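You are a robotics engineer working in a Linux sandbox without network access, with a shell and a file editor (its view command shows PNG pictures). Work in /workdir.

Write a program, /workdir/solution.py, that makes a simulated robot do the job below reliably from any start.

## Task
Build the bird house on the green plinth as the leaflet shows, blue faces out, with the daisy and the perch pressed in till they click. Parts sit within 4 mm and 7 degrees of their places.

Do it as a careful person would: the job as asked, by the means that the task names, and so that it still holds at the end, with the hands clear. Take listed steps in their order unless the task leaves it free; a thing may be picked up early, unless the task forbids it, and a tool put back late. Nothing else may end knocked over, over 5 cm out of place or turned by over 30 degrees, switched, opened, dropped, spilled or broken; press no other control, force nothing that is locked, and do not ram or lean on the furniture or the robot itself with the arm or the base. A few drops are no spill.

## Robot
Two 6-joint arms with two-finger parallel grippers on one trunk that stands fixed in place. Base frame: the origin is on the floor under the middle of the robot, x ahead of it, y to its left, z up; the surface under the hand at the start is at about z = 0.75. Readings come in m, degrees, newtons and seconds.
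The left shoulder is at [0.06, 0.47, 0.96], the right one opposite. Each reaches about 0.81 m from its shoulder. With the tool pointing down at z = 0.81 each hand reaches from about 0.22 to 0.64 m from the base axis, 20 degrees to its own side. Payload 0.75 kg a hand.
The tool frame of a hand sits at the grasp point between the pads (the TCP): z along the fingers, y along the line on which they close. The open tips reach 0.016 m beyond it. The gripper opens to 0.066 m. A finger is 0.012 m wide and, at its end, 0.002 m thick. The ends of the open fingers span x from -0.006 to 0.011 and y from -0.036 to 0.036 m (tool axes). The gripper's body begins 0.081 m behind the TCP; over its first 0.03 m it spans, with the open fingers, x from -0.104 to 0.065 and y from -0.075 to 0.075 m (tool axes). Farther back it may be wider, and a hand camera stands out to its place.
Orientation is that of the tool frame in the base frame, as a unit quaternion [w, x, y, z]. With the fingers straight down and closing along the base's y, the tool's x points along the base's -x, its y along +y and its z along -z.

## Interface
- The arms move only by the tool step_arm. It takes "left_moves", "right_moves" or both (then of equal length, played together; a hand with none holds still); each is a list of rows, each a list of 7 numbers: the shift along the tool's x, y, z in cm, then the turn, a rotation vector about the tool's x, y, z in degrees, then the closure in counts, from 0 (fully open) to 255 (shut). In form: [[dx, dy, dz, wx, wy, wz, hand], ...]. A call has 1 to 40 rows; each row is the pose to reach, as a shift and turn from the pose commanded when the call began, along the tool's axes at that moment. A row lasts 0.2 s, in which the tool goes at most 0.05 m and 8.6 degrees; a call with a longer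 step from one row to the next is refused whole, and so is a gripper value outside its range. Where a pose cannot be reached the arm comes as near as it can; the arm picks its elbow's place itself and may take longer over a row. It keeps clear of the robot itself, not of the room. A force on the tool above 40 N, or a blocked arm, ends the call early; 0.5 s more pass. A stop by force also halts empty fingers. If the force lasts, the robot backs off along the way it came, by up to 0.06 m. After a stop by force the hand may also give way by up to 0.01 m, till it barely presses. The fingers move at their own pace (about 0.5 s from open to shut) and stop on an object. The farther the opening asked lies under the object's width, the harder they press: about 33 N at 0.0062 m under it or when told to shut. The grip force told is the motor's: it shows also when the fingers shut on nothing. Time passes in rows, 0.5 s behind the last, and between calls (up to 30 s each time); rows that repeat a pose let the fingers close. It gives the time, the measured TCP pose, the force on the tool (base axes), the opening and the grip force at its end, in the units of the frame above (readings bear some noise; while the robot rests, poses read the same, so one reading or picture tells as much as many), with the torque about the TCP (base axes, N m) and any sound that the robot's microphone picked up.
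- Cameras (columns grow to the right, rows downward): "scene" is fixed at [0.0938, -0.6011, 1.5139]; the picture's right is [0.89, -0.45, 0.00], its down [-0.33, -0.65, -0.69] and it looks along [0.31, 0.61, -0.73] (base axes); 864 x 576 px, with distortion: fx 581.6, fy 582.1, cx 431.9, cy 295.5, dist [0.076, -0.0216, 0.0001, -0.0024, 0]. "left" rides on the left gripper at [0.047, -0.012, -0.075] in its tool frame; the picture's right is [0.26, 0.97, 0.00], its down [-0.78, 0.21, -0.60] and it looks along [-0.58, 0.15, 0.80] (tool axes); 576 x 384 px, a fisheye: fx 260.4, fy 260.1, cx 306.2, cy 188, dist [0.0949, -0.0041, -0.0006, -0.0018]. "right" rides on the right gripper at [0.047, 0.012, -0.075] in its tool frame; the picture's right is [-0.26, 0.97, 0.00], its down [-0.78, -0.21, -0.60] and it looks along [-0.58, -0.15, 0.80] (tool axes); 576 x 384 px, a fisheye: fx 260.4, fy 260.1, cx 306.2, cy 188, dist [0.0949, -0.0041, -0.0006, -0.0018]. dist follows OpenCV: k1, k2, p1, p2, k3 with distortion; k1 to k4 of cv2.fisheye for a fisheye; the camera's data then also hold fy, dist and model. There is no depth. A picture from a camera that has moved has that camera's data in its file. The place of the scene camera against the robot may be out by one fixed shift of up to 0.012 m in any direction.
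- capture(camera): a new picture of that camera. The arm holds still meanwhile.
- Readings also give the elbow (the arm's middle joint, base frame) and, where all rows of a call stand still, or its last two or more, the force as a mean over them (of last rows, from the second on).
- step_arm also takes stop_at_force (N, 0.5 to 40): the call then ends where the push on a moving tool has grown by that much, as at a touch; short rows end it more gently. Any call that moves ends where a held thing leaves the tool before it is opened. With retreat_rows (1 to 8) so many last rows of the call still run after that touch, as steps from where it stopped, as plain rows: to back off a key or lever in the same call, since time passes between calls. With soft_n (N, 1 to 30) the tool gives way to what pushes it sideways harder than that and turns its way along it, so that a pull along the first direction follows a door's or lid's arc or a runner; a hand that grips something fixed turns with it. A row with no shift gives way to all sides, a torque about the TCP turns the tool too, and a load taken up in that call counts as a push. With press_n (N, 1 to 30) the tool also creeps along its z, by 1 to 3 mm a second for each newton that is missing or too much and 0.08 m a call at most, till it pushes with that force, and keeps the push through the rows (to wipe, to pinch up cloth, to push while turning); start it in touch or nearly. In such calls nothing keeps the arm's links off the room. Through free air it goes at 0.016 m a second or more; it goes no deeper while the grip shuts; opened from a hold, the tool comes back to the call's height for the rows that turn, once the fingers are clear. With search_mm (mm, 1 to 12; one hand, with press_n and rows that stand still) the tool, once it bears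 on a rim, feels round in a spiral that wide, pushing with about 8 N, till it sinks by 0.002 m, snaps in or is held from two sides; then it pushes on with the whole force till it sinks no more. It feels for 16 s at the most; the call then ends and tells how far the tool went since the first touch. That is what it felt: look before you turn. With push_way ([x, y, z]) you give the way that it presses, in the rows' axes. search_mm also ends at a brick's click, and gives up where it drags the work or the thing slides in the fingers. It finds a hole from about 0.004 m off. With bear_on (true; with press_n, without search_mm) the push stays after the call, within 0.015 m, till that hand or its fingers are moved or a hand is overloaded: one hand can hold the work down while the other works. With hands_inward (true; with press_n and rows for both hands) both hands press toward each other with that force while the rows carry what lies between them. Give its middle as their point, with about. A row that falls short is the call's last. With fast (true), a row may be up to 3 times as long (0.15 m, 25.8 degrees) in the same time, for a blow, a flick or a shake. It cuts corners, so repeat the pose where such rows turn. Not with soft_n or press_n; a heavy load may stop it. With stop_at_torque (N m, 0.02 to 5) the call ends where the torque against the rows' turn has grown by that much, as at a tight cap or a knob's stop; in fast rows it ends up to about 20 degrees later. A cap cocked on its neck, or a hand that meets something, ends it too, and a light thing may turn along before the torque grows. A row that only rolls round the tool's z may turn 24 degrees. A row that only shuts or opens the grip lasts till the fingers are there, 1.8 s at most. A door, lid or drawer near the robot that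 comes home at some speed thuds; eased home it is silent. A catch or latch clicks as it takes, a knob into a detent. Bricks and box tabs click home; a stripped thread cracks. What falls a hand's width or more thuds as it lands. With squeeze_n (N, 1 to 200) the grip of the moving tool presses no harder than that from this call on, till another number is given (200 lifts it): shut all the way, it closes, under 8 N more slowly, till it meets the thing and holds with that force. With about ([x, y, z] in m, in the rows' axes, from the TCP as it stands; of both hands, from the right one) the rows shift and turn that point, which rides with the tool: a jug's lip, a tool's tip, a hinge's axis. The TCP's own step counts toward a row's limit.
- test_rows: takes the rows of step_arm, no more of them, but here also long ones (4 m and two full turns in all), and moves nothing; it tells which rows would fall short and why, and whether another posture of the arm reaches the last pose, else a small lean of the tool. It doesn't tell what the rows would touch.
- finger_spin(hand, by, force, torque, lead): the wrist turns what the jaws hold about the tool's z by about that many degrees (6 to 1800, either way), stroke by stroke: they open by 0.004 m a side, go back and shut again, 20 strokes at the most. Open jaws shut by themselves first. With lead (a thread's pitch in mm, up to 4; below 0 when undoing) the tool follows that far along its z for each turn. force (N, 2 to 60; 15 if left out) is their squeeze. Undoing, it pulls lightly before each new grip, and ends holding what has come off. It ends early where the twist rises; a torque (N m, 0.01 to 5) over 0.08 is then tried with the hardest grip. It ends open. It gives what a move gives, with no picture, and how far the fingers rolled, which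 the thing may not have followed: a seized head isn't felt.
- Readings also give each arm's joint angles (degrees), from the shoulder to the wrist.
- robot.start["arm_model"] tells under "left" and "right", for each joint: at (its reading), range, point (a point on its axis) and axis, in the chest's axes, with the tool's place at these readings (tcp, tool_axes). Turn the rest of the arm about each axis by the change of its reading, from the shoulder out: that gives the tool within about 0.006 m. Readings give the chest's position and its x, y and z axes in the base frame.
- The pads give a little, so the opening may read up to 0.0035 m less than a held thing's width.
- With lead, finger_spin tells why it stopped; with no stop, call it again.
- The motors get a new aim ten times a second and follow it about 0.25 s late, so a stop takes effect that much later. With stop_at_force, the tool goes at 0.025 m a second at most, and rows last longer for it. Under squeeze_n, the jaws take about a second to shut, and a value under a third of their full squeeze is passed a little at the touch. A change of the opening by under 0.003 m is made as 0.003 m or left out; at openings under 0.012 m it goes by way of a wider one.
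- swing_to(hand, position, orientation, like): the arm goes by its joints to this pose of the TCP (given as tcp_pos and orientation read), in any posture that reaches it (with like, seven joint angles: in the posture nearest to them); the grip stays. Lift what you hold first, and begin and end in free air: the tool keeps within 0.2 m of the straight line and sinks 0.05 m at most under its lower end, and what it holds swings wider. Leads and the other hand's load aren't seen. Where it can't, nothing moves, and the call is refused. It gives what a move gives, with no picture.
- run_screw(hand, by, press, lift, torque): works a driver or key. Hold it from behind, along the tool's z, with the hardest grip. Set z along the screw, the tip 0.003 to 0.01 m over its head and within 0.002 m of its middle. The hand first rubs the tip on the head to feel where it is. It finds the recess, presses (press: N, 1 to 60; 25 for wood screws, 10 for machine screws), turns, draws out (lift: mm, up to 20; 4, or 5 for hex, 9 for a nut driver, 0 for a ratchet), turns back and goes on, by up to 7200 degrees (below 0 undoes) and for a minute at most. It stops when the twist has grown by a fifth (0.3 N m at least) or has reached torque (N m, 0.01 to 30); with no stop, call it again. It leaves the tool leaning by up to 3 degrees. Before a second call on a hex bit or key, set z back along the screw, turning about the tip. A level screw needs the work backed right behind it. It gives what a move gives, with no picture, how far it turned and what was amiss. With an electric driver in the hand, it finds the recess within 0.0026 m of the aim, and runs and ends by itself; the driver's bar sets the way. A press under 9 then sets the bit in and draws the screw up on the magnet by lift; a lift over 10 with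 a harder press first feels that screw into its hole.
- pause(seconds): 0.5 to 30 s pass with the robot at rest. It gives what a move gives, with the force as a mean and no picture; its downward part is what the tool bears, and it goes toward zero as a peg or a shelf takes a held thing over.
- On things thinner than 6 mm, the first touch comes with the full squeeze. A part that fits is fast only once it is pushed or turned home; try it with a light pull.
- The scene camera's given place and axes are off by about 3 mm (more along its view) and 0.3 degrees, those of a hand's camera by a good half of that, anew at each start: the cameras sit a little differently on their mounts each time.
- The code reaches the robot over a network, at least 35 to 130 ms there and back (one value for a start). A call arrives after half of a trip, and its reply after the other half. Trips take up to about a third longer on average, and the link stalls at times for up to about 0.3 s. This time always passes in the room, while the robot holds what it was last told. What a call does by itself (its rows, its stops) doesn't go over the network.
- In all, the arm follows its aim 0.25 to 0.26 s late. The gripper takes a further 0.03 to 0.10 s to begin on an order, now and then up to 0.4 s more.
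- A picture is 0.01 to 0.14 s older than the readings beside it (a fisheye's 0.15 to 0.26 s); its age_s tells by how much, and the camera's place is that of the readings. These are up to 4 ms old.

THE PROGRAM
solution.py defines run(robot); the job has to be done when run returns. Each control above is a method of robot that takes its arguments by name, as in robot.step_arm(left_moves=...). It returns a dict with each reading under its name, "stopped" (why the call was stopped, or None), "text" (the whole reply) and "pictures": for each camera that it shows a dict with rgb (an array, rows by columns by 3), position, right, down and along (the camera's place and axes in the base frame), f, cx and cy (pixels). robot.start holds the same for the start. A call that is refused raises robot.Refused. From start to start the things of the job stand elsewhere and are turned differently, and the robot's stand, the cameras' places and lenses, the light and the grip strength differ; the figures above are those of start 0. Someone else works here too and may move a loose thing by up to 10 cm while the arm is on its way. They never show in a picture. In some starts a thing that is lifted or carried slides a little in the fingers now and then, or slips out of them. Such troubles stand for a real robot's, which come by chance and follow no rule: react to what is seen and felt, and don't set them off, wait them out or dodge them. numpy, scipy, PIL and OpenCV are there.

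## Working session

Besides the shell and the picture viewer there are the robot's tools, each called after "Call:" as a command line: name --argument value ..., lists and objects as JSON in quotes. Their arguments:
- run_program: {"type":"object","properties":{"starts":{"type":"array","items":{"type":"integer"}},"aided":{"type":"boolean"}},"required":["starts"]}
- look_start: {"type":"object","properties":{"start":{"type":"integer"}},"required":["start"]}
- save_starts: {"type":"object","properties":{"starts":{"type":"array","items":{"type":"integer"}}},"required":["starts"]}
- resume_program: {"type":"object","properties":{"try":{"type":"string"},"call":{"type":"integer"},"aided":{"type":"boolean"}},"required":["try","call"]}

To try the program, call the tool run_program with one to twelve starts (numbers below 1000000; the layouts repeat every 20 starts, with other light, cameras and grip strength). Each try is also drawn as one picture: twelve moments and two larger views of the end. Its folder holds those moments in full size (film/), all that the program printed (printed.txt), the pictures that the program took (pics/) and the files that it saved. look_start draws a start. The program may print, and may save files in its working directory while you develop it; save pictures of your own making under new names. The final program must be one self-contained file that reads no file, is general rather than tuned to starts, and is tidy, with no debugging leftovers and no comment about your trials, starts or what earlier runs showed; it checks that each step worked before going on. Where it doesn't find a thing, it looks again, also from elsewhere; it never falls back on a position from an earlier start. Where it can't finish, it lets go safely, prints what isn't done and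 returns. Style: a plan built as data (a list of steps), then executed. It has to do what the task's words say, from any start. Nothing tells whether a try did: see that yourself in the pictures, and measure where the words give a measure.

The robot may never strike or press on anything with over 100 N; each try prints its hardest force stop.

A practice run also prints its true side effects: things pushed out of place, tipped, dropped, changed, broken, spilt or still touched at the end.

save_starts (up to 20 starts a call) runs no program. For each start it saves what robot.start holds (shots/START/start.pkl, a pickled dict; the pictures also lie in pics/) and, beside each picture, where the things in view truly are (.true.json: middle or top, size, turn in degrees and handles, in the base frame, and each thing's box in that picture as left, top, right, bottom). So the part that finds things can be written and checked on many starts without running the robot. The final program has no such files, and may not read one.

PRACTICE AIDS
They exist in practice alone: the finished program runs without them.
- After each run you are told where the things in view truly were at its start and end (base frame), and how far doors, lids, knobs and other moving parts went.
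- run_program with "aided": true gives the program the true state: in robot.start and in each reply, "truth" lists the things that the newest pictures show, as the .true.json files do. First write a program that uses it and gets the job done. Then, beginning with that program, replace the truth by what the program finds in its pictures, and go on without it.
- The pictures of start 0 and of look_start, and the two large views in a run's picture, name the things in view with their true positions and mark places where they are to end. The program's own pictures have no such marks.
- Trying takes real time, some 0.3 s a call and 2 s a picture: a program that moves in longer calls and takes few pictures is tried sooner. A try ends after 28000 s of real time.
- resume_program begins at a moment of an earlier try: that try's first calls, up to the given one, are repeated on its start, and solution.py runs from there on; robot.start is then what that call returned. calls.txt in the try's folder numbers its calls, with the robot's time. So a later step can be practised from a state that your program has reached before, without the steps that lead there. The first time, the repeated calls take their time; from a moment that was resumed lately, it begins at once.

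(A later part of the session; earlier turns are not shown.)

```bash
cd /workdir; cat src/00_head.py src/10_geometry.py src/50_linkage.py src/60_arm.py src/65_planning.py
```

```text
"""Builds the bird house on the green plinth.

Edge models of the parts are fitted to the hand cameras' pictures. One Kalman filter holds where
everything is, along with the arms' errors. Grasps, hand-overs and paths are planned against the
same models. The job itself is the list PLAN at the end of the file. Lengths are in metres, except
in the drawings of the parts, which are in millimetres.
"""
from contextlib import suppress
from copy import copy
from dataclasses import dataclass, replace
from itertools import permutations, product

import cv2
import numpy as np
from scipy.spatial import ConvexHull
from scipy.spatial.transform import Rotation

DEG = np.pi / 180
MM = 1e-3
X, Y, Z = np.eye(3)
SAME = np.eye(4)
TABLE_HEIGHT = 0.75


class Trouble(Exception):
    """A step did not work out."""


class Missing(Trouble):
    """A thing does not show where it was thought to be."""

    def __init__(self, thing):
        super().__init__(f"the {thing.kind} is not where it was")
        self.thing = thing


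# A calculation may also fail, where a thing is not as it was modelled.
MISHAPS = (Trouble, ArithmeticError, LookupError, ValueError)
# ---------------------------------------------------------------------------------------- geometry
# Poses are 4 x 4 matrices, twists are (shift, rotation vector). Both may come in stacks.

CROSS = np.cross(np.eye(3)[None], np.eye(3)[:, None]).reshape(3, 9)


def pose(rotation=np.eye(3), place=(0, 0, 0)):
    rotation, place = np.asarray(rotation), np.asarray(place)
    out = np.zeros(np.broadcast_shapes(rotation.shape[:-2], place.shape[:-1]) + (4, 4))
    out[..., :3, :3], out[..., :3, 3], out[..., 3, 3] = rotation, place, 1
    return out


def shift(place):
    return pose(place=place)


def turn(axis, angle=1.0, about=None):
    vector = np.asarray(axis) * np.asarray(angle, float)[..., None]
    cross, halves = (vector @ CROSS).reshape(vector.shape + (3,)), length(vector)[..., None, None] / np.pi
    out = pose(np.eye(3) + np.sinc(halves) * cross + np.sinc(halves / 2) ** 2 / 2 * cross @ cross)
    return out if about is None else shift(about) @ out @ shift(-np.asarray(about))


def inverse(T):
    back = np.swapaxes(T[..., :3, :3], -1, -2)
    return pose(back, -(back @ T[..., :3, 3:])[..., 0])


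def carry(T, points):
    return points @ np.swapaxes(T[..., :3, :3], -1, -2) + T[..., None, :3, 3]


def motion(twists):
    return shift(twists[..., :3]) @ turn(twists[..., 3:])


def twist(T):
    vector = Rotation.from_matrix(T[..., :3, :3].reshape(-1, 3, 3)).as_rotvec()
    return np.concatenate([T[..., :3, 3], vector.reshape(T.shape[:-2] + (3,))], -1)


def adjoint(T):
    out, R = np.zeros((6, 6)), T[:3, :3]
    out[:3, :3], out[:3, 3:], out[3:, 3:] = R, (T[:3, 3] @ CROSS).reshape(3, 3) @ R, R
    return out


def length(vectors):
    return np.sqrt(np.einsum("...i,...i", vectors, vectors))


def unit(vectors):
    return vectors / (length(vectors)[..., None] + 1e-12)


def apart(A, B, point=(0, 0, 0)):
    """How far a point of a body moves from pose A to pose B, and by what angle the body turns."""
    step = twist(shift(-np.asarray(point)) @ inverse(A) @ B @ shift(point))
    return length(step[..., :3]), length(step[..., 3:])


def between(A, B, steps):
    """The poses on the straight way from A to B, without A."""
    return A @ motion(np.linspace(0, 1, steps + 1)[1:, None] * twist(inverse(A) @ B))


def heading(T):
    return np.arctan2(T[1, 0], T[0, 0])


def wrapped(angle):
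    return (angle + np.pi) % (2 * np.pi) - np.pi
# ------------------------------------------------------------------------------ the arms' geometry

UPPER_ARM, FOREARM, HAND = np.array([0.05955, 0, 0.3]), 0.3, 0.1997
JOINT_AXES = np.array([Z, Y, Y, Z, Y, Z])
JOINT_PLACES = np.array([0 * Z, 0 * Z, UPPER_ARM, FOREARM * Z, 0 * Z, HAND * Z])
# The working range keeps off the joints' stops, the stretched elbow and the straight wrist.
LOWEST = np.array([-100, -80, 32, -150, 14, -166]) * DEG
HIGHEST = np.array([100, 62, 165, 150, 119, 166]) * DEG
WIDEST = 0.066


def draw_finger(side):
    """A finger in the tool's frame, with its pad in the plane y = 0."""
    blade = [(16, 0, 8, 0, 2), (6, -5, 11, 0.8, 6.5), (-42, -23, 21, 6, 26), (-56, -24, 21, 7.5, 26)]
    root = [(-37, 0, 22, 5.5, 24), (-46, -24, 29, 6.5, 26), (-56, -24, 27, 7.5, 26), (-74, -20, 21, 7.5, 26)]
    finger = Shape(5)
    for sections in (blade, root):
        finger.solid(np.array([(x, side * y, z) for z, *xy in sections for x, y in product(xy[:2], xy[2:])]))
    return finger.done()


def draw_palm(side):
    palm = Shape(12).block(rectangle(0, 0, 42, 152), -100, -78).block(rectangle(-12, 0, 52, 44), -138, -86)
    return palm.block(rectangle(-70, 0, 68, 44), -143, -104).block(rectangle(44, 15 * side, 44, 24), -95, -71).done()


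FINGERS = draw_finger(1), draw_finger(-1)
WRIST = Shape(18).block(rectangle(0, 0, 58, 58), -22, 66).done()
LOWER_LINK = Shape(22).block(rectangle(0, 0, 60, 64), -30, 300).done()
UPPER_LINK = Shape(30).block(rectangle(15, 0, 100, 80), -100, 330).done()


class Linkage:
    """An arm's kinematics, and how its joints truly stand for what they read."""

    def __init__(self, belief, shoulder):
        self.belief, self.shoulder = belief, np.array(shoulder)
        self.palm = draw_palm(-np.sign(shoulder[1]))
        self.read = np.zeros(6)
        self.errors = np.zeros(12)
        self.index = belief.enlist(self, np.r_[np.full(6, 2.0), 0, 0.1, 0.1, 0.3, 0.3, 0] * DEG)

    def links(self, joints):
        """The frame after each joint; the last is the tool's."""
        T, frames = shift(self.shoulder), []
        for i, (axis, place) in enumerate(zip(JOINT_AXES, JOINT_PLACES)):
            T = T @ shift(place) @ turn(axis, joints[..., i])
            frames.append(T)
        return frames

    def tool(self, joints):
        return self.links(joints)[-1]

    def solve(self, T):
        """The joint angles for tool poses, NaN where the wrist is out of reach."""
        x, y, z = np.moveaxis(T[..., :3, 3] - HAND * T[..., :3, 2] - self.shoulder, -1, 0)
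        upper, kink = length(UPPER_ARM), np.arctan2(UPPER_ARM[0], UPPER_ARM[2])
        cosine = (x * x + y * y + z * z - upper ** 2 - FOREARM ** 2) / (2 * upper * FOREARM)
        bend = np.arccos(np.clip(cosine, -1, 1))
        waist = np.arctan2(y, x)
        lift = np.arctan2(np.hypot(x, y), z) - np.arctan2(FOREARM * np.sin(bend), upper + FOREARM * np.cos(bend))
        W = turn(Y, -lift - bend) @ turn(Z, -waist) @ T
        joints = np.stack([waist, lift - kink, bend + kink, np.arctan2(W[..., 1, 2], W[..., 0, 2]),
                           np.arccos(W[..., 2, 2].clip(-1, 1)), np.arctan2(W[..., 2, 1], -W[..., 2, 0])], -1)
        return np.where((np.abs(cosine) < 1)[..., None], joints, np.nan)

    def screws(self, joints):
        """The twist about the base frame's origin that each joint gives, in columns."""
        return np.array([adjoint(T)[:, 3:] @ axis for T, axis in zip(self.links(joints), JOINT_AXES)]).T

    def weight(self, joints):
        """The torque that the arm's weight puts on each joint."""
        frames, torques = self.links(joints), np.zeros(np.shape(joints))
        for link, place, newtons in ((1, UPPER_ARM / 2, 8), (2, FOREARM * Z / 2, 8), (5, -0.11 * Z, 9)):
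            centre = carry(frames[link], place[None])[..., 0, :]
            for i, T in enumerate(frames[:link + 1]):
                torques[..., i] += (np.cross(centre - T[..., :3, 3], -newtons * Z) * (T[..., :3, :3] @ JOINT_AXES[i])).sum(-1)
        return torques

    def excess(self, joints):
        """How far the joints stand beyond their readings: each has an offset, and bends under weight."""
        return self.errors[:6] + self.errors[6:] * self.weight(joints)

    def note(self, T):
        self.read = self.solve(T)
        self.effects = np.c_[np.eye(6), np.diag(self.weight(self.read))]

    def joints(self):
        return self.read + self.effects @ self.errors

    def pose(self):
        return self.tool(self.joints())

    def jacobian(self):
        rows = np.zeros((6, len(self.belief.covariance)))
        rows[:, self.index] = self.screws(self.joints()) @ self.effects
        return rows

    def correct(self, step):
        self.errors = self.errors + step

    def hand_pieces(self, T, opening):
        return [(self.palm, T)] + [(finger, T @ shift(np.multiply.outer(side * opening / 2, Y)))
                                   for finger, side in zip(FINGERS, (1, -1))]

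    def pieces(self, joints, opening):
        """The arm's shapes with their poses."""
        frames = self.links(joints)
        return self.hand_pieces(frames[5], opening) + [
            (WRIST, frames[4]), (LOWER_LINK, frames[2]), (UPPER_LINK, frames[1])]
# ------------------------------------------------------------------------------------ moving an arm

JOINT_STIFFNESS = np.array([66, 280, 280, 62, 140, 50])
FRICTION_LAG = np.array([0.11, 0.28, 0.13, 0.11, 0.11, 0.14]) * DEG
LAG_PER_TORQUE = 0.068 * DEG
SAG_PER_TORQUE = np.array([0, 0.145, 0.125, 0.75, 0.2, 0]) * DEG
MODEL_ERROR = spread(0.7, 0.15)
LONGEST_LEAD = 0.064
PAD_GIVE = 1.1 * MM
PAD = np.array([3, 0, 6]) * MM


class Arm:
    """One arm: its readings, its command, and the estimated frames of its hand and camera.

    The joints are springs with friction. Commands lead the way by what the friction holds back, and
    lie beyond the wanted pose by what it takes to push.
    """

    def __init__(self, scene, name):
        self.scene, self.name, belief, start = scene, name, scene.belief, scene.robot.start
        self.linkage = Linkage(belief, np.add(start["arm_model"][name]["point"][1], start["chest position"]))
        self.hand = Frame(belief, self.linkage, SAME, MODEL_ERROR)
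        self.cast = None
        self.lens = View(start["pictures"][name], np.zeros(2))
        self.closure = 0
        self.load, self.grip = None, None
        self.adrift = True
        self.trim = np.zeros(6)
        self.note(start)
        self.command = self.reading
        mount = inverse(self.reading) @ camera_reading(start["pictures"][name])
        self.camera = Frame(belief, self.hand, mount, spread([1.2, 1.2, 2.2], 0.2))

    def note(self, reply):
        """Takes in a reply's readings. What was learnt of the hand's local error fades as it travels."""
        before, self.reply = self.linkage.read, reply
        self.reading = pose(Rotation.from_quat(np.roll(reply[f"{self.name}_orientation"], -1)).as_matrix(),
                            reply[f"{self.name}_tcp_pos"])
        self.opening, self.force = reply[f"{self.name}_width"], np.array(reply[f"{self.name}_ft_force"])
        self.linkage.note(self.reading)
        travel = length(self.linkage.read - before)
        kept = np.exp(-travel / (40 * DEG)) * (0.97 if travel > 0.3 * DEG else 0.998)
        self.trim *= kept ** 2
        self.hand.local = motion(kept * twist(self.hand.local))
        self.hand.fade(kept)
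        self.hand.loosen(MODEL_ERROR * np.sqrt(1 - kept ** 2))

    def joints(self):
        return self.linkage.solve(self.hand.pose())

    def empty(self):
        return self.opening < 2 * MM

    def pieces(self):
        return self.linkage.pieces(self.joints(), self.opening)

    def anchor(self):
        """Makes the commanded pose a known one; rows count from it. In a tight spot that has to wait."""
        self.command, self.adrift = self.linkage.tool(self.holding(self.linkage.read)), True
        quaternion = np.roll(Rotation.from_matrix(self.command[:3, :3]).as_quat(), 1)
        with suppress(Trouble):
            self.scene.call("swing_to", hand=self.name, position=self.command[:3, 3].tolist(),
                            orientation=quaternion.tolist(), like=self.reply[f"{self.name}_joint angles"])
            self.adrift = False

    def send(self, aims, **options):
        """Commands joint angles, a row each, with rows added where the steps are too long."""
        if not np.isfinite(aims).all():
            raise Trouble(f"the {self.name} arm does not reach that far")
        poses = [self.command]
        for T in self.linkage.tool(np.array(aims)):
            way, angle = apart(poses[-1], T)
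            poses += list(between(poses[-1], T, int(max(way / 0.048, angle / (8.4 * DEG))) + 1))
        for chunk in np.array_split(poses[1:], (len(poses) + 19) // 21):
            steps = twist(inverse(self.command) @ chunk)
            rows = np.c_[steps[:, :3] * 100, steps[:, 3:] / DEG].tolist()
            self.scene.call("step_arm", **{f"{self.name}_moves": [[*row, self.closure] for row in rows]}, **options)
            self.command = chunk[-1]
            if self.reply["stopped"] or "out of reach" in self.reply["text"]:
                reason = self.reply["stopped"] or "out of reach"
                for arm in self.scene.arms:
                    arm.anchor()
                raise Trouble(f"the {self.name} arm was held up: {reason}")
            if self.load and self.empty():
                raise Trouble(f"the {self.load.kind} slipped out of the fingers")

    def to_readings(self, joints):
        """What the joints will read when they truly stand so."""
        joints = self.linkage.solve(self.linkage.tool(joints) @ inverse(self.hand.local))
        return joints - self.linkage.excess(joints - self.linkage.excess(joints))

    def holding(self, readings):
        """The command that holds the joints at these readings."""
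        return readings - SAG_PER_TORQUE * self.linkage.weight(readings) + self.trim

    def give(self, joints, force, point):
        """How far the command has to lie beyond the joints for a force at a point."""
        give = self.linkage.screws(joints).T @ np.r_[force, np.cross(point, force)] / JOINT_STIFFNESS
        most = LONGEST_LEAD / max(0.56, length((point - self.linkage.shoulder)[:2]))
        return give.clip(-most, most)

    def follow(self, joints, push=0.0, relax=True):
        """Goes through true joint angles, a row each, and comes to rest. A push is given as from give."""
        wanted = self.to_readings(joints)
        lag, aims = np.zeros(6), []
        for q, step in zip(wanted, np.diff(wanted, axis=0, prepend=[self.linkage.read])):
            most = FRICTION_LAG + LAG_PER_TORQUE * np.abs(self.linkage.weight(q))
            lag = np.clip(lag + 12 * step, -most, most)
            aims.append(self.holding(q) + lag)
        aims = np.array(aims) + push
        self.send([*aims, aims[-1], aims[-1], *([self.holding(wanted[-1])] if relax else [])])
        return wanted[-1] - self.linkage.read

    def line(self, T, step=0.015):
        """True joint angles along the straight way to a hand pose."""
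        way, angle = apart(self.hand.pose(), T)
        return self.linkage.solve(between(self.hand.pose(), T, int(max(way, angle * 0.15) / step) + 1))

    def move(self, T, step=0.015, within=np.inf, point=PAD):
        """Goes straight to a hand pose, and corrects until a point of the hand is near enough or meets something."""
        free, left = self.force, self.follow(self.line(T, step))
        for _ in range(4):
            short, = carry(T, point[None]) - carry(self.hand.pose(), point[None])
            if length(short) < within:
                break
            if (free - self.force) @ unit(short) > 10:
                return self.ease()
            self.trim += 0.7 * np.clip(left, -0.4 * DEG, 0.4 * DEG)
            left = self.follow(self.line(T))

    def press(self, poses, force):
        """Moves the load through poses, pushing with a force at its foot."""
        joints = self.linkage.solve(np.array(poses) @ inverse(self.load.local))
        pushes = [self.give(q, force, T[:3, 3]) for q, T in zip(joints, poses)]
        self.follow(joints, np.array(pushes), relax=False)

    def bear(self, force):
        """Pushes with the pads from where the hand is."""
        joints = self.joints()
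        self.follow(np.array([joints] * 2), self.give(joints, force, carry(self.hand.pose(), PAD[None])[0]), relax=False)

    def ease(self):
        """Stops pushing: the command goes to where the arm is."""
        self.send([self.holding(self.linkage.read)] * 2)

    def set_opening(self, opening):
        self.closure = int(np.clip(round(255 * (1 - opening / WIDEST)), 0, 255))
        self.send([self.linkage.solve(self.command)] * 4)
# ---------------------------------------------------------------------------------- clear passages

FAR = 0.032
TABLE = Shape(500).block(rectangle(700, 0, 1000, 2400), -150, 0).done()
UNSEEN = Shape(500).block(rectangle(700, 0, 1000, 2400), 700, 940).block(rectangle(900, 0, 700, 2400), 700, 1050).done()
STREWN = Shape(500).block(rectangle(700, 0, 1000, 2400), 700, 778).done()
PEDESTAL = Shape(200).block(rectangle(-15, 0, 150, 150), -400, -20).done()
TRUNK = Shape(500).block(rectangle(0, 0, 390, 2000), 0, 855).done()


def clearance(movers, obstacles, least=-2 * MM):
    """The gap, from about least up to FAR, between (shape, stack of poses) pairs and (shape, pose) pairs."""
    count = max(len(poses) for _, poses in movers)
    gaps = np.full(count, FAR)
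    for (shape, poses), (obstacle, T) in product(movers, obstacles):
        relative = np.broadcast_to(inverse(T) @ poses, (count, 4, 4))
        coarse = max(0, shape.spacing - 6) * 0.4 * MM
        rough = obstacle.distance(carry(relative, shape.middle[None]))[:, 0] - shape.radius - coarse
        near = np.nonzero((rough < gaps) & (gaps > least))[0]
        for part in np.array_split(near, len(near) // 200 + 1):
            points = carry(relative[part], shape.skin)
            close = length(points - obstacle.middle) < obstacle.radius + FAR
            distances = np.full(close.shape, FAR + coarse)
            distances[close] = obstacle.distance(points[close])
            gaps[part] = np.minimum(gaps[part], distances.min(1, initial=np.inf) - coarse)
    return gaps


def strain(joints):
    """How awkward postures are; infinite outside the working range."""
    room = np.nan_to_num(np.minimum(joints - LOWEST, HIGHEST - joints), nan=-1)
    cost = np.exp(-np.abs(room) / (12 * DEG)).sum(-1) + 0.3 * np.nan_to_num(joints[..., 3]) ** 2
    return np.where((room > 0).all(-1), cost, np.inf)


class Passage:
    """The room that one arm has among obstacles. A load is a (shape, pose in the hand) pair."""

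    def __init__(self, arm, obstacles, opening, load=None):
        self.linkage, self.obstacles, self.opening, self.load = arm.linkage, obstacles, opening, load

    def gaps(self, joints):
        gaps = np.full(len(joints), -np.inf)
        able = np.isfinite(joints).all(1)
        if able.any():
            *hand, wrist, lower, upper = self.linkage.pieces(joints[able], (self.opening * np.ones(len(joints)))[able])
            if self.load:
                hand.append((self.load[0], hand[0][1] @ self.load[1]))
            gaps[able] = np.min([clearance([*hand, wrist, lower], [*self.obstacles, (TRUNK, SAME)]),
                                 clearance(hand, [lower]) + 0.012,
                                 clearance(hand, [upper, (PEDESTAL, shift(self.linkage.shoulder))]) - 0.002], axis=0)
        return gaps

    def steps(self, start, end, way=0.035, angle=7.5 * DEG):
        """Joint angles from start to end, without start, so that the tool's steps stay short."""
        poses = self.linkage.tool(np.linspace(start, end, 9))
        ways, angles = apart(poses[:-1], poses[1:])
        return np.linspace(start, end, int(8 * max(ways.max() / way, angles.max() / angle)) + 2)[1:]

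    def way_out(self, joints):
        """The joint angles along the straight way that gets out of a tight spot best, from these on."""
        T, ways = self.linkage.tool(joints), []
        for direction in unit(np.array([*product((0, 1, -1), repeat=3)][1:])) @ T[:3, :3].T:
            line = self.linkage.solve(shift(np.outer(np.arange(9) * 0.008, direction)) @ T)
            gaps = self.gaps(line)
            gaps[~np.logical_and.accumulate(gaps > gaps[0] - MM)] = -np.inf
            ways.append((gaps.max() + 0.01 * direction[2], line[:gaps.argmax() + 1]))
        return max(ways, key=lambda way: way[0])[1]

    def route(self, start, end, dice):
        """A clear way from one posture to another, or None."""
        if not np.isfinite(end).all():
            return None
        if (way := self.direct_route(start, end, dice)) is None:
            out, back = self.way_out(start), self.way_out(end)
            if (way := self.direct_route(out[-1], back[-1], dice)) is not None:
                return np.r_[out, way, back[::-1]]
        return way

    def direct_route(self, start, end, dice, margin=0.018):
        """A clear way in joint space, straight or by way of one or two other postures."""
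        ends = self.gaps(np.array([start, end]))

        def clear(*corners):
            joints = np.concatenate([self.steps(a, b, 0.015, 4 * DEG) for a, b in zip(corners, corners[1:])])
            near = [gap - 2 * MM + 0.03 * length(joints - q) for gap, q in zip(ends, (start, end))]
            return (self.gaps(joints) > np.minimum(margin, np.minimum(*near))).all()

        def detours(q, scatter):
            lifted = self.linkage.solve(shift(np.outer([0.05, 0.1, 0.16], Z)) @ self.linkage.tool(q))
            joints = np.r_[lifted, q + dice.normal(size=(60, 6)) * scatter * DEG]
            joints = joints[np.isfinite(strain(joints))]
            return joints[self.gaps(joints) > margin]

        def corners():
            yield start, end
            for scatter in (15, 30, 50):
                middles = np.r_[detours((start + end) / 2, scatter), detours(start, scatter), detours(end, scatter)]
                middles = middles[np.argsort(length(middles - start) + length(middles - end))]
                from_start, to_end = [], []
                for q in middles[:40]:
                    leaves, arrives = clear(start, q), clear(q, end)
                    if leaves and arrives:
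                        yield start, q, end
                    from_start += [q] * int(leaves)
                    to_end += [q] * int(arrives)
                yield from ((start, a, b, end) for a, b in product(from_start[:6], to_end[:6]))

        for way in corners():
            if clear(*way):
                return np.concatenate([self.steps(a, b) for a, b in zip(way, way[1:])])
        return None
```

```bash
cd /workdir; cat src/76_grips.py src/78_handling.py
```

```text
# ------------------------------------------------------------------------------------ choosing grips

STANDOFFS = np.array([0.045, 0.06, 0.075, 0.09])
BRUSH = -2 * MM
# Costs: of passing a part to the other hand, and of trying again by a grip that has failed.
HAND_OVER, SETBACK = 3.0, 4.0
SNAPPING = ("perch", "daisy")
TIP = np.array([4, 0, 11]) * MM
NOTCH = turn(Z, 22.5 * DEG)[:3, 0]
HALVES = QUARTERS[::2]
SYMMETRIES = {"fence": HALVES, "roof": HALVES, "daisy": turn(Z, np.arange(8) * 45 * DEG), "perch": turn(Z, np.arange(24) * 15 * DEG)}


@dataclass
class Grip:
    """A hand's pose in a part's frame and the part's width there, or a stack of such.

    With the opening the fingers clear the part, and backed by the standoff they are free of it.
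    """
    pose: np.ndarray
    width: np.ndarray
    opening: np.ndarray
    standoff: np.ndarray
    cost: np.ndarray

    def __getitem__(self, index):
        return Grip(*(field[index] for field in vars(self).values()))

    def backed(self, way):
        return self.pose @ shift(np.multiply.outer(way, -Z))

    def alike(self, kind):
        """The grips that a part's symmetry makes of this one, along a last axis."""
        poses = SYMMETRIES.get(kind, SAME[None]) @ self.pose[..., None, :, :]
        return Grip(poses, *(np.multiply.outer(v, np.ones(poses.shape[-3])) for v in list(vars(self).values())[1:]))


def pinches(width, closing, approach, points, leans, cost=0.0, pad=PAD, slack=14):
    """The fields of the grips that put the pads on points (mm), leaning about the line on which they close."""
    found = []
    for point, lean, y in product(points, leans, (closing, -closing)):
        z = turn(closing, lean * DEG)[:3, :3] @ approach
        T = pose(np.c_[np.cross(y, z), y, z], np.array(point) * MM) @ shift(-pad)
        found.append((T, width * MM, min((width + slack) * MM, WIDEST), STANDOFFS[0], cost))
    return found


def workable(kind, found):
    """The grips in which only the pads come near the part: a row for each, with those that are alike."""
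    grips, part = Grip(*map(np.array, zip(*found))), [(SHAPES[kind], SAME)]

    def finger_gaps(way):
        across = np.outer(grips.opening / 2, Y)
        return clearance([(finger, grips.backed(way) @ shift(side * across)) for finger, side in zip(FINGERS, (1, -1))], part)

    grips.standoff = STANDOFFS[sum(finger_gaps(way) < 12 * MM for way in STANDOFFS[:-1])]
    palms = [(draw_palm(side), grips.pose) for side in (1, -1)]
    return grips[(finger_gaps(0) > 1.5 * MM) & (clearance(palms, part) > 6 * MM)].alike(kind)


def panel_grips(top, sides):
    found = pinches(6, Y, -Z, top, range(-75, 76, 15))
    for side in (1, -1):
        found += pinches(6, Y, -side * X, [(side * x, 0, z) for x, z in sides], range(-40, 41, 20), 0.5)
    return found


GABLE_GRIPS = panel_grips([(0, 0, 132), (22, 0, 112), (-22, 0, 112)], [(28, 40), (28, 70)])
GRIPS = {kind: workable(kind, found) for kind, found in {
    "post": [grip for axis in (X, Y) for z, cost in ((50, 0), (75, 0.1), (100, 0.6))
             for grip in pinches(22, axis, -Z, [(0, 0, z)], range(-105, 106, 15), cost)],
    "wall": panel_grips([(0, 0, 80), (18, 0, 82), (-18, 0, 82)], [(28, 35), (28, 60)]),
    "plain gable": GABLE_GRIPS,
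    "drilled gable": GABLE_GRIPS,
    "fence": pinches(60, X, -Z, [(0, 0, 44)], range(-90, 91, 10))[::2]
             + pinches(6, Y, -Z, [(-8, 0, 46), (8, 0, 46)], range(-70, 71, 10), 3, slack=10)[::2]
             + pinches(6, Y, -Z, [(-24, 0, 46), (24, 0, 46)], range(-70, 71, 10), 5, slack=10)[::2]
             + pinches(6, Y, -X, [(20, 0, 12)], (0, 30, 60, 90), 1, slack=10)
             + pinches(60, X, Y, [(0, -2.5, z) for z in (10, 28, 46)], (-10, 0, 10), 2, TIP),
    "daisy": pinches(49, NOTCH, -Z, [(0, 0, 14.5)], range(-60, 61, 10), 0, TIP, 12)[::2]
             + pinches(49, NOTCH, Z, [(0, 0, 7.5)], (-20, 0, 20), 0, TIP, 12)[::2],
    "perch": pinches(11.2, X, -Z, [(0, 0, 18), (0, 0, 27)], range(-120, -39, 10), 0, TIP, 8)
             + pinches(16, X, -Z, [(0, 0, 42)], range(-120, 1, 15), 6, TIP, 7)
             + pinches(49, Z, -Y, [(0, 0, 24.5)], [0], 1.5, TIP, 8),
    "roof": [grip for y, cost in ((0, 0), (18, 0.6), (36, 2))
             for grip in pinches(14, X, -Z, [(0, y, 92)], range(-75, 76, 15), cost, TIP)],
}.items()}


def rising(T, *heights):
    """A part's poses as it moves along its own z."""
    return T @ shift(np.outer(heights, Z))


def lifting(part):
    return shift(np.outer([0.002, 0.03], Z)) @ part.pose()


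def holding_costs(fixtures, arm, grips, track):
    """What it costs to take or leave a part at the first pose of a track, and to move it along the track."""
    flat = grips[grips.width > 0]
    coming = [track[0] @ flat.backed(way) for way in (flat.standoff, flat.standoff / 2)]
    joints = arm.linkage.solve(np.array([*coming, *(T @ flat.pose for T in track)]))
    steps = np.nan_to_num(np.abs(np.diff(joints, axis=0)), nan=np.pi).max((0, 2))
    costs = np.where(steps < 50 * DEG, strain(joints).max(0) + 2 * steps, np.inf)
    gaps = np.full(len(costs), FAR)
    for stage in np.roll(joints, -2, 0):
        able = np.nonzero(np.isfinite(costs) & (gaps > BRUSH))[0]
        gaps[able] = np.minimum(gaps[able], Passage(arm, fixtures, flat.opening[able]).gaps(stage[able]))
    tightness = 4 * np.exp(-gaps.clip(BRUSH) / 0.004) + 2 * np.exp(-gaps.clip(BRUSH) / 0.0012)
    return np.where(gaps > BRUSH, costs + tightness, np.inf).reshape(grips.width.shape)


def taking_costs(giver, given, taker, grips, needs):
    """What it costs to take a part out of a hand by each grip, added to the needs of its row."""
    held = [giver.linkage.hand_pieces(given.backed(way), given.opening) for way in (0, 0.02)]
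    gaps = np.where(needs[:, None] < needs.min() + 4, FAR, 0 * grips.width)
    for share, pieces in ((0, held[0]), (0.4, held[0]), (1, held[0]), (0, held[1])):
        able = gaps > 4 * MM
        hands = taker.linkage.hand_pieces(grips[able].backed(share * grips.standoff[able]), grips.opening[able])
        gaps[able] = np.minimum(gaps[able], clearance(hands, pieces, 4 * MM))
    return HAND_OVER + needs[:, None] + np.where(gaps > 4 * MM, 6 * np.exp(-gaps.clip(0) / 0.008), np.inf)


def meeting(scene, part, arms, grips):
    """The cost and pose of a part in the air where two arms can have it by their grips."""
    dice, count = scene.dice, 6000
    places = dice.uniform([0.32, -0.15, 0.9], [0.48, 0.15, 1.15], (count, 3))
    poses = pose(Rotation.random(count, dice).as_matrix(), places) @ shift(-part.shape.middle)
    joints = np.array([[arm.linkage.solve(poses @ grip.backed(way)) for way in (0, grip.standoff)] for arm, grip in zip(arms, grips)])
    steps = np.nan_to_num(np.abs(joints[:, 0] - joints[:, 1]), nan=np.pi).max((0, 2))
    costs = strain(joints).max(1).sum(0) + np.where(steps < 30 * DEG, 2 * steps, np.inf)
    costs += 4 * (places[:, 2] - 1) + 8 * part.shape.size * (1 - poses[:, 2, 2])
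    best, fixtures = np.argsort(costs)[:min(40, np.isfinite(costs).sum())], scene.fixtures(part)
    for arm, grip, stages in zip(arms, grips, joints):
        for stage in stages:
            best = best[Passage(arm, fixtures, grip.opening, (part.shape, inverse(grip.pose))).gaps(stage[best]) > 0.022]
    return (costs[best[0]], poses[best[0]]) if len(best) else (np.inf, None)


@dataclass
class Way:
    """How a part gets to its seat: one arm holds it so, and may have to pass it to the other."""
    cost: float
    part: Thing = None
    arm: Arm = None
    grip: Grip = None
    next_grip: Grip = None
    meeting: np.ndarray = None
    symmetry: np.ndarray = None


def cheaper(*ways):
    return min(ways, key=lambda way: way.cost)


def fitting_costs(scene, arm, part, grips, track):
    """What it costs to fit a part by each grip. A push fit needs more room, and an arm that pushes along its reach."""
    costs = holding_costs(scene.fixtures(part), arm, grips, track) + grips.cost
    reach = unit((track[0, :3, 3] - arm.linkage.shoulder) * [1, 1, 0])
    return 2 * costs + 12 * (1 + reach @ track[0, :3, 2]) ** 2 if part.kind in SNAPPING else costs


def seating_needs(scene, part, track):
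    """For each arm, the cost of fitting a part by each row of its grips."""
    return {arm: fitting_costs(scene, arm, part, GRIPS[part.kind], track).min(1) for arm in scene.arms}


def passing(scene, offers, needs, best):
    """The best of a given way and those that go on from offers by a hand-over. Needs are each arm's costs by rows of grips."""
    for offer in sorted(offers, key=lambda offer: offer.cost + needs[scene.other(offer.arm)].min())[:40]:
        grips, taker = GRIPS[offer.part.kind], scene.other(offer.arm)
        if offer.cost + HAND_OVER + needs[taker].min() >= best.cost - 1.5:
            break
        costs = offer.cost + taking_costs(offer.arm, offer.grip, taker, grips, needs[taker])
        for index in np.c_[np.unravel_index(np.argsort(costs, None)[:8], costs.shape)]:
            cost, grip = costs[tuple(index)], grips[tuple(index)]
            if cost < best.cost - 1:
                awkward, T = meeting(scene, offer.part, (offer.arm, taker), (offer.grip, grip))
                best = cheaper(best, replace(offer, cost=cost + awkward / 2, next_grip=grip, meeting=T))
    return best


def with_hand_overs(scene, offers, needs, best):
    """The best of a given way, those with one hand-over, and those where the other hand gives the part back."""
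    best = passing(scene, offers, needs, best)
    if offers and best.cost > cheaper(*offers).cost + 3 * HAND_OVER + 3:
        grips, arm = GRIPS[offers[0].part.kind], cheaper(*offers).arm
        helper = scene.other(arm)
        back = [taking_costs(helper, grips[row, 0], arm, grips, needs[arm]).min() for row in range(len(grips.width))]
        best = passing(scene, offers, {arm: needs[arm] + np.inf, helper: back + grips.cost[:, 0] / 2 + 1}, best)
    return best


def way_from_hand(scene, arm, track):
    """The best way for a held part to get to the seat where a track begins."""
    part = arm.load
    offer = Way(0, part, arm, replace(arm.grip, pose=inverse(part.local)))
    alike = offer.grip.alike(part.kind)
    costs = fitting_costs(scene, arm, part, alike, track)
    direct = replace(offer, cost=costs.min(), symmetry=alike.pose[costs.argmin()] @ part.local)
    if direct.cost < 3 * HAND_OVER:
        return direct
    return with_hand_overs(scene, [offer], seating_needs(scene, part, track), direct)


def way_from_table(scene, parts, track):
    """The best way for one of several like parts to get to the seat where a track begins."""
    grips, best, offers = GRIPS[parts[0].kind], Way(np.inf), []
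    needs = seating_needs(scene, parts[0], track)
    for part, arm in product(parts, scene.arms):
        costs = holding_costs(scene.fixtures(part), arm, grips, lifting(part))
        for index in zip(*np.nonzero(np.isfinite(costs))):
            best = cheaper(best, Way(costs[index] + needs[arm][index[0]], part, arm, grips[index]))
            offers.append(Way(costs[index] + grips.cost[index] / 2, part, arm, grips[index]))
    return with_hand_overs(scene, offers, needs, best)
# ----------------------------------------------------------------------------------- handling parts

def sight_of(scene, arm, part):
    """Takes a picture that has to show a part about where it is thought to be."""
    if not shown(scene.observe([arm], [part]), part):
        raise Missing(part)


def pinch(scene, arm, part, grip):
    """Closes in on a part, correcting by sight, and shuts the fingers on it."""
    scene.open_hand(arm, grip.opening)
    scene.go(arm, arm.linkage.solve(part.pose() @ grip.backed(grip.standoff)))
    for way, within in ((0.022, 2 * MM), (0, 1.2 * MM)):
        sight_of(scene, arm, part)
        arm.move(part.pose() @ grip.backed(way), 0.01, within)
    arm.grip = replace(grip, cost=float(grip.cost))
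    arm.set_opening(0)
    if abs(arm.opening + PAD_GIVE - grip.width) > 2.5 * MM:
        raise Missing(part)


def load(arm, part):
    """Notes that a part now goes with a hand. The pads set it midway between them, and square to them."""
    pads, gripped = arm.hand.pose() @ shift(PAD), arm.grip.pose @ shift(PAD)
    astray = twist(inverse(pads) @ part.pose() @ gripped) * [1, 0, 1, 0, 1, 0]
    part.put(arm.hand, pads @ motion(astray) @ inverse(gripped), spread([1.5, 0.7, 1.5], [0.8, 2, 0.8]), pads)
    arm.load = part


def let_go(arm):
    """Takes the strain out of the arm, opens the fingers and backs away."""
    arm.ease()
    arm.set_opening(arm.grip.opening)
    way, arm.load, arm.grip = arm.grip.standoff, None, None
    arm.move(arm.hand.pose() @ shift(-way * Z), 0.01)


def take(scene, arm, part, grip):
    scene.park(scene.other(arm))
    pinch(scene, arm, part, grip)
    part.homes = [Seat(part.parent, part.local)]
    load(arm, part)


def lose(scene, arm):
    """Notes that a hand's part has dropped."""
    part, arm.load = arm.load, None
    part.put(scene.table, part.pose(), spread(1, 1))
    part.known = False
    let_go(arm)


def left_behind(scene, part, photo, margin):
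    """Whether a picture shows a held part about as plainly where it was taken from as in the hand."""
    sights = [photo.sight(scene.in_sight(part))]
    home, held = (evidence(part.shape, T, spread(1, 2), sights)[0] for T in (part.homes[0].pose(), part.pose()))
    return home > max(4 - margin, held - margin)


def check_hold(scene, arm):
    """Looks from several sides at a part that may have slid in the fingers, or even back to where it stood."""
    part, watcher, before = arm.load, scene.other(arm), []
    for doubt in (2, 5, 10):
        part.unsettle(doubt)
        before.append(scene.face(watcher, part.middle(), 0.1 + part.shape.size, [part], before, steep=0))
        photos = scene.observe([watcher, arm], [part])
        if left_behind(scene, part, photos[0], 0.7):
            return lose(scene, arm)
        if all(photo.shows(part) for photo in photos):
            return


def pick_up(scene, way):
    arm, part = way.arm, way.part
    take(scene, arm, part, way.grip)
    arm.move(shift(0.03 * Z) @ arm.hand.pose(), 0.008)
    photo, = scene.observe([arm], [part])
    if not shown([photo], part) or left_behind(scene, part, photo, 2):
        check_hold(scene, arm)
    if not arm.load:
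        raise Trouble(f"the {part.kind} did not come up with the hand")


def hand_over(scene, way):
    giver, taker, part = way.arm, scene.other(way.arm), way.part
    scene.go(giver, giver.linkage.solve(way.meeting @ inverse(part.local)))
    pinch(scene, taker, part, way.next_grip)
    load(taker, part)
    let_go(giver)
    sight_of(scene, taker, part)
    scene.park(giver)
```

```bash
cd /workdir; cat src/70_scene.py src/85_recovery.py src/90_plan.py
```

```text
# --------------------------------------------------------------------------------------- the scene

PARKED = np.array([0, -32, 128, 0, 70, 0]) * DEG
# Things whose shape is only roughly drawn, and how near to them parts are sought.
ROUGH = {"leaflet": 0.016, "lamp": 0.004}
SIGHT = unit(np.array([0, -0.33, 1]))
LEVEL = np.array([1, 1, 0.01, 0.01, 0.01, 1])
# How far a touch moves a thing: in the fingers, on the table, and in a seat or rack.
SLIP = spread([1, 0.2, 1], [0.35, 1.5, 0.35])
SLIDE = spread(1.5, 0.7) * LEVEL
PLAY = spread([0.15, 0.15, 0.6], [0.4, 0.4, 0.3])


class Thing(Frame):
    """A thing on the table.

    Its agreement is the share of its edges that the latest pictures have shown. While it is held, its
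    homes are the seats that it may drop into, beginning with the one that it was taken from.
    """

    def __init__(self, belief, kind):
        super().__init__(belief)
        self.kind, self.shape = kind, SHAPES[kind]
        self.known, self.agreement, self.homes = False, 1.0, []

    def put(self, parent, T, deviations, axes=None):
        super().put(parent, T, deviations, axes)
        self.known, self.agreement = True, 1.0

    def middle(self):
        return carry(self.pose(), self.shape.middle[None])[0]

    def bases(self):
        """The things that this one sits in, from the lowest up."""
        return [*self.parent.bases(), self.parent] if isinstance(self.parent, Thing) else []

    def unsettle(self, times=1.0):
        """Allows for what a touch may have done."""
        if isinstance(self.parent.parent, Linkage):
            self.loosen(times * SLIP, self.parent.pose() @ shift(PAD))
        elif self.bases():
            self.loosen(times * PLAY)
        else:
            self.loosen(times * (spread(1, 1) if self.kind in RESTS else SLIDE))
        if self.kind == "daisy":
            self.loosen(times * spread(0, [0, 0, 2]))


class Photo:
    """A view that is kept for later, with the posture that it was taken in."""

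    def __init__(self, scene, arm, view):
        self.arm, self.view, self.read = arm, view, arm.linkage.read
        self.matches = {}
        eye = inverse(arm.camera.pose())
        self.hands = [(shape, eye @ T, grown) for shape, T, grown in scene.hands_in_sight(arm, arm.hand.pose())]

    def shows(self, thing):
        return bool(self.matches.get(thing) and self.matches[thing].good)

    def sight(self, screens):
        linkage = self.arm.linkage
        eye = inverse(linkage.tool(self.read + linkage.excess(self.read)) @ self.arm.camera.local)
        return self.view, eye, [(shape, eye @ T, grown) for shape, T, grown in screens] + self.hands


def shown(photos, thing):
    """Whether pictures bear out a thing's pose: one does, and the others do not speak against it."""
    matches = [photo.matches[thing] for photo in photos if photo.matches.get(thing)]
    return any(match.good for match in matches) and sum(match.edges * (match.edge_share - 0.42) for match in matches) > 0


class Scene:
    """The arms and the things on the table, as far as the pictures have shown them."""

    def __init__(self, robot):
        self.robot, self.belief = robot, Belief()
        self.arms = [Arm(self, name) for name in ("left", "right")]
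        self.table = Frame(self.belief, None, shift(TABLE_HEIGHT * Z), spread([0, 0, 2], 0))
        self.things = []
        self.unseen = [(UNSEEN, SAME)]
        self.dice = np.random.default_rng(0)
        self.clicks = 0

    def call(self, control, **arguments):
        try:
            reply = getattr(self.robot, control)(**arguments)
        except self.robot.Refused as refusal:
            raise Trouble(f"the robot refused a move: {refusal}") from refusal
        self.clicks += any(sound in str(reply.get("heard")) for sound in ("click", "snap"))
        for arm in self.arms:
            arm.note(reply)

    def add(self, kind):
        self.things.append(Thing(self.belief, kind))
        return self.things[-1]

    def all(self, kind):
        return [thing for thing in self.things if thing.kind == kind]

    def riders(self, base):
        """The things that sit in another, or in one of those."""
        near = [thing for thing in self.things if thing.parent is base]
        return near + [rider for thing in near for rider in self.riders(thing)]

    def other(self, arm):
        return self.arms[arm is self.arms[0]]

    def holder(self):
        return next((arm for arm in self.arms if arm.load), None)

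    def fixtures(self, *left_out):
        """What stands on the table, and the table itself."""
        return [(thing.shape, thing.pose()) for thing in self.things if thing.known and thing not in left_out
                and not any(thing is arm.load for arm in self.arms)] + [(TABLE, self.table.pose())] + self.unseen

    def passage(self, arm, *left_out):
        other = self.other(arm)
        carried = [(other.load.shape, other.load.pose())] if other.load not in (None, *left_out) else []
        return Passage(arm, self.fixtures(*left_out) + other.pieces() + carried, arm.opening,
                       arm.load and (arm.load.shape, arm.load.local))

    def go(self, arm, joints):
        way = self.passage(arm).route(arm.joints(), joints, self.dice)
        if way is None:
            raise Trouble(f"the {arm.name} arm has no clear way")
        arm.follow(way)
        if arm.adrift:
            arm.anchor()
            arm.move(arm.linkage.tool(joints))

    def park(self, arm):
        if length(arm.joints() - PARKED) > 5 * DEG:
            self.go(arm, PARKED)

    def open_hand(self, arm, opening=WIDEST):
        """Sets the opening of an empty hand, which first gets out of a tight spot."""
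        room = Passage(arm, self.passage(arm).obstacles, np.linspace(0, WIDEST, 6))
        if room.gaps(np.tile(arm.joints(), (6, 1))).min() < 0.01:
            self.park(arm)
        arm.set_opening(opening)

    def in_sight(self, *left_out):
        """The known things as screens: (shape, pose, by how much it is grown)."""
        return [(thing.shape, thing.pose(), -0.3 * MM) for thing in self.things if thing.known and thing not in left_out]

    def hands_in_sight(self, arm, hand):
        fingers = [(shape, T, 0.7 * MM) for shape, T in arm.linkage.hand_pieces(hand, arm.opening)[1:]]
        return fingers + [(shape, T, 1.5 * MM) for shape, T in self.other(arm).pieces()]

    def screens(self, arm, thing, hand=None):
        """Everything that may hide a thing from an arm's camera, now or from another pose of the hand."""
        hand = arm.hand.pose() if hand is None else hand
        screens = self.in_sight(thing, arm.load) + self.hands_in_sight(arm, hand)
        if arm.load not in (None, thing):
            screens.append((arm.load.shape, hand @ arm.load.local, -0.3 * MM))
        eye = inverse(hand @ arm.camera.local)
        return [(shape, eye @ T, grown) for shape, T, grown in screens]

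    def face(self, arm, point, distance, things=(), before=(), places=None, reserved=(), steep=1.5):
        """Brings a camera to where it sees things or places about a point well, in a direction unlike those before.

        The arm stays out of reserved room, which is given as (shape, pose) pairs.
        """
        if arm.closure and not arm.grip:
            self.open_hand(arm)
        count, dice = 4000, self.dice
        toward = unit(dice.normal(size=(count, 3)) * [1, 1, 0.6] - 1.2 * Z)
        across = unit(np.cross(toward, dice.normal(size=(count, 3))))
        eyes = pose(np.stack([across, np.cross(toward, across), toward], -1),
                    point - toward * distance * dice.uniform(0.9, 1.25, (count, 1)))
        sights = unit(SIGHT + dice.normal(size=(count, 3)) * [0.15, 0.05, 0])
        joints = arm.linkage.solve(eyes @ turn(np.cross(sights, Z)) @ inverse(arm.camera.local))
        cost = strain(joints) + 0.25 * length(joints - arm.joints()) + steep * toward[:, 2]
        cost += sum(3 * np.exp((toward @ direction - 1) / 0.08) for direction in before)
        best = np.argsort(cost)[:min(300, np.isfinite(cost).sum())]
        best = best[self.passage(arm).gaps(joints[best]) > 0.025]
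        best = best[Passage(arm, reserved, arm.opening).gaps(joints[best]) > 0.02][:30]
        for i, thing in product(best, things):
            hand = arm.linkage.tool(joints[i])
            M = inverse(hand @ arm.camera.local) @ thing.pose()
            seen = arm.lens.outline(thing.shape, M, self.screens(arm, thing, hand), gap=8)[0]
            cost[i] -= 1.5 * np.log(3 + np.exp(-length(carry(thing.pose(), seen) - point) / 0.1).sum())
        for i in () if places is None else best:
            hand = arm.linkage.tool(joints[i])
            seen = arm.lens.visible(carry(inverse(hand @ arm.camera.local), places), self.screens(arm, None, hand))
            cost[i] -= 5 * seen.mean()
        for i in best[np.argsort(cost[best])][:3]:
            way = self.passage(arm).route(arm.joints(), joints[i], dice)
            if way is not None:
                arm.follow(way)
                return toward[i]
        if distance < 0.4:
            return self.face(arm, point, 1.3 * distance, things, before, places, reserved, steep)
        raise Trouble(f"the {arm.name} camera finds no place to look from")

    def observe(self, arms, doubtful=()):
        """Takes a picture with each arm and tracks all things of exact shape. The doubtful are sought more widely."""
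        self.call("pause", seconds=1)
        photos = [Photo(self, arm, View(self.robot.capture(camera=arm.name)["pictures"][arm.name], arm.cast)) for arm in arms]
        doubtful = [each for thing in doubtful for each in (*thing.bases(), thing)]
        for thing in dict.fromkeys(doubtful + self.things):
            if thing.known and thing.kind not in ROUGH:
                if thing in doubtful:
                    self.seek(photos, thing)
                for photo in photos:
                    if thing not in photo.matches:
                        self.learn(photo, thing, self.match(photo, thing))
        return photos

    def seek(self, photos, thing):
        """Doubts a thing's place more and more till it shows plainly. Keeps the best fit and the doubt that it took."""
        sure, fits = self.belief.covariance, []
        shaky = [thing] + [base for base in thing.bases() if not shown(photos, base)]
        for penalty, doubt in enumerate((0, 3, 8)):
            self.belief.covariance = sure.copy()
            for each in shaky:
                each.unsettle(doubt)
            matches = [(photo, match) for photo in photos if (match := self.match(photo, thing))]
            fits += [(match.score - penalty, photo, match, self.belief.covariance) for photo, match in matches if match.good]
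            if fits and sum(match.edges * (0.65 - match.edge_share) for _, match in matches) < 3:
                break
        self.belief.covariance = sure
        if fits:
            _, photo, match, self.belief.covariance = max(fits, key=lambda fit: fit[0])
            self.learn(photo, thing, match)

    def match(self, photo, thing):
        """Fits a thing near where it is expected."""
        view, shape = photo.view, thing.shape
        expected, _, covariance = self.belief.relation(photo.arm.camera, thing)
        screens, gap = self.screens(photo.arm, thing), 2 if shape.round else 4
        points = view.outline(shape, expected, screens, 2 * gap)[0]
        if len(points) < 8:
            return None
        covariance = covariance + np.diag(spread(0.02, 0.01) ** 2)

        def guesses(count):
            return expected @ motion(self.dice.multivariate_normal(np.zeros(6), covariance, count))

        blur, starts = np.percentile(length(view.project(carry(guesses(40), points)).std(0)), 80), [expected]
        if blur > 2.5:
            starts += [*shortlist(shape, guesses(int(min(200 * blur, 5000)) + 500), [(view, SAME, screens)], 4, 0.003 + 0.04 * shape.size)]
        reaches = (5, 3.5, 2.5, 2) if blur > 1.2 else (3, 2)
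        return max((view.fit(shape, M, expected, covariance, screens, reaches, gap) for M in starts), key=lambda match: match.score)

    def learn(self, photo, thing, match):
        photo.matches[thing] = match
        if match:
            thing.agreement += (match.edge_share - thing.agreement) * match.edges / (match.edges + 250)
        if match and match.good:
            self.belief.update(photo.arm.camera, thing, match.pose, match.information, match.gradient)
# ------------------------------------------------------------------------------------ after a mishap

def is_there(scene, thing):
    """Whether a thing shows near its place, seen from several sides."""
    thing.agreement = 1.0
    thing.unsettle(2)
    photos = look_round(scene, thing.middle(), 0.12 + 1.5 * thing.shape.size, 3, [thing], doubtful=[thing])
    return sum(photo.shows(thing) for photo in photos) >= 2


def hunt(scene, thing, centre, reach):
    """Searches for a thing, with all that sits in it, and keeps the arms above wherever it may be."""
    riders = scene.riders(thing)
    laden = thing.shape.joined([(rider.shape, inverse(thing.pose()) @ rider.pose()) for rider in riders])
    side = 2 * (reach + thing.shape.size) / MM
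    room = Shape(500).block(rectangle(*centre[:2] / MM, side, side), 0, 10 + laden.skin[:, 2].max() / MM).done()
    scene.unseen = [(room, scene.table.pose())]
    for rider in riders:
        rider.known = False
    try:
        locate(scene, thing, centre, reach, shape=laden)
    finally:
        scene.unseen = []
    for rider in riders:
        rider.known = True


def find_again(scene, thing):
    """Finds a thing that has dropped, or that has been moved, alone or with what it sits in."""
    if thing.known:
        if is_there(scene, thing):
            return
        for base in thing.bases()[:1]:
            if not is_there(scene, base):
                hunt(scene, base, base.middle(), 0.13)
            if is_there(scene, thing) or thing.kind in SNAPPING:
                return
    while thing.homes:
        home, last = thing.homes.pop(), thing.pose()
        thing.put(home.base, home.pose(), spread(1, 2))
        if is_there(scene, thing):
            return
        thing.put(scene.table, last, spread(1, 1))
    hunt(scene, thing, thing.middle(), 0.13)


def review(scene):
    """Looks again for the loose things that the latest pictures do not bear out."""
    for thing in scene.things:
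        if thing.known and thing.parent is scene.table and thing.agreement < 0.5:
            find_again(scene, thing)


def recover(scene, trouble):
    """Frees the hands of what they should not hold, and finds what has moved or fallen."""
    lost = [trouble.thing] if isinstance(trouble, Missing) else []
    for arm in scene.arms:
        if arm.load and arm.empty():
            lose(scene, arm)
        elif arm.load in lost:
            check_hold(scene, arm)
        elif arm.grip and not arm.load:
            let_go(arm)
    for thing in dict.fromkeys(lost + [thing for thing in scene.things if thing.parent and not thing.known]):
        if all(thing is not arm.load for arm in scene.arms):
            find_again(scene, thing)


def stand_back(scene):
    """Puts down what is still held, where it was taken from if that can be reached, and draws both hands away."""
    for arm in scene.arms:
        if arm.load:
            with suppress(*MISHAPS):
                scene.go(arm, arm.linkage.solve(shift(0.03 * Z) @ arm.load.homes[0].pose() @ inverse(arm.load.local)))
            with suppress(*MISHAPS):
                arm.send(arm.line(shift((TABLE_HEIGHT - arm.load.middle()[2]) * Z) @ arm.hand.pose()), stop_at_force=8)
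        with suppress(*MISHAPS):
            if arm.grip:
                let_go(arm)
    for arm in scene.arms * 2:
        with suppress(*MISHAPS):
            scene.park(arm)
# ------------------------------------------------------------------------------------------ the job

@dataclass(eq=False)
class Chore:
    """A step that prepares the work."""
    name: str
    work: object

    def holds(self, scene):
        return True

    def do(self, scene):
        self.work(scene)


@dataclass(eq=False)
class Mount:
    """A step that brings a part of some kind to its place on a base, by some way of fitting."""
    kind: str
    base: str
    place: np.ndarray
    fitting: object

    @property
    def name(self):
        return f"fit a {self.kind} to the {self.base}"

    def seat(self, scene):
        return Seat(scene.all(self.base)[0], self.place)

    def occupant(self, scene, way, angle):
        """The part that is in the seat, within a distance and an angle."""
        seat = self.seat(scene)
        parts = [part for part in scene.all(self.kind) if part.known and part.parent is seat.base]
        return next((part for part in parts if np.less(seat.error(part), (way, angle)).all()), None)

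    def holds(self, scene):
        return self.occupant(scene, 3.2 * MM, 5.5 * DEG) is not None

    def fetch(self, scene, seat):
        """Gets a part into the hand that will fit it. One that is partly in its seat is taken there."""
        depth, grips = FITS[self.kind].depth * MM, GRIPS[self.kind]
        track, part = rising(seat.pose(), 0, depth / 2, depth + 0.012), self.occupant(scene, depth + 0.01, 12 * DEG)
        if part and not scene.holder():
            costs = np.array([holding_costs(scene.fixtures(part), arm, grips, part.pose()[None]) for arm in scene.arms]) + grips.cost
            side, *index = np.unravel_index(costs.argmin(), costs.shape)
            if costs.min() == np.inf:
                raise Trouble(f"no hand can get at the {self.kind}")
            take(scene, scene.arms[side], part, grips[tuple(index)])
        elif not scene.holder():
            fitted = [step.occupant(scene, 0.02, 12 * DEG) for step in PLAN if isinstance(step, Mount)]
            way = way_from_table(scene, [part for part in scene.all(self.kind) if part not in fitted], track)
            if way.part is None:
                raise Trouble(f"no hand can take the {self.kind}")
            pick_up(scene, way)
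        for _ in range(5):
            way = way_from_hand(scene, scene.holder(), track)
            if way.cost == np.inf:
                break
            if way.next_grip is None:
                return way
            seat.withdraw(way.arm)
            hand_over(scene, way)
        raise Trouble(f"the hands find no grip that suits the {self.kind}")

    def do(self, scene):
        seat, part = self.seat(scene), self.occupant(scene, 0.02, 12 * DEG)
        if part and is_there(scene, part) and (self.holds(scene) or self.kind in SNAPPING):
            return
        way = self.fetch(scene, seat)
        seat.local = seat.local @ way.symmetry
        way.arm.grip.cost += SETBACK
        self.fitting(scene, way.arm, seat)
        leave(scene, way.arm, seat)


PLAN = [
    Chore("find the parts", survey),
    Chore("turn the plinth", turn_plinth),
    *(Mount(kind, "plinth", place, insert) for kind, place in FRAMEWORK),
    Mount("perch", "drilled gable", PERCH_HOLE, press_in),
    Mount("daisy", "drilled gable", DAISY_HOLE, press_in),
    *(Mount("fence", "plinth", at(*slot, 6), insert) for slot in SLOTS),
    Mount("roof", "plinth", at(0, 15, 108.5), insert),
]
TRIES = 6


def execute(scene, done):
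    """Works through the plan. A step is tried anew if it fails, or if its part is later seen out of place."""
    tries, step = dict.fromkeys(PLAN, 0), None
    while left := [step for step in PLAN if step not in done or (tries[step] < TRIES and not step.holds(scene))]:
        step = step if step and scene.holder() else left[0]
        if tries[step] == TRIES:
            return
        tries[step] += 1
        try:
            if not scene.holder():
                review(scene)
            step.do(scene)
            done.add(step)
        except MISHAPS as trouble:
            print(f"{step.name}: {trouble}")
            for _ in range(3):
                try:
                    recover(scene, trouble)
                    break
                except MISHAPS as again:
                    print(f"while recovering: {again}")


def run(robot):
    scene, done = Scene(robot), set()
    try:
        execute(scene, done)
    finally:
        stand_back(scene)
    left = [step.name for step in PLAN if step not in done or not step.holds(scene)]
    print(f"Not done: {'; '.join(left)}." if left else "The bird house is built.")
```

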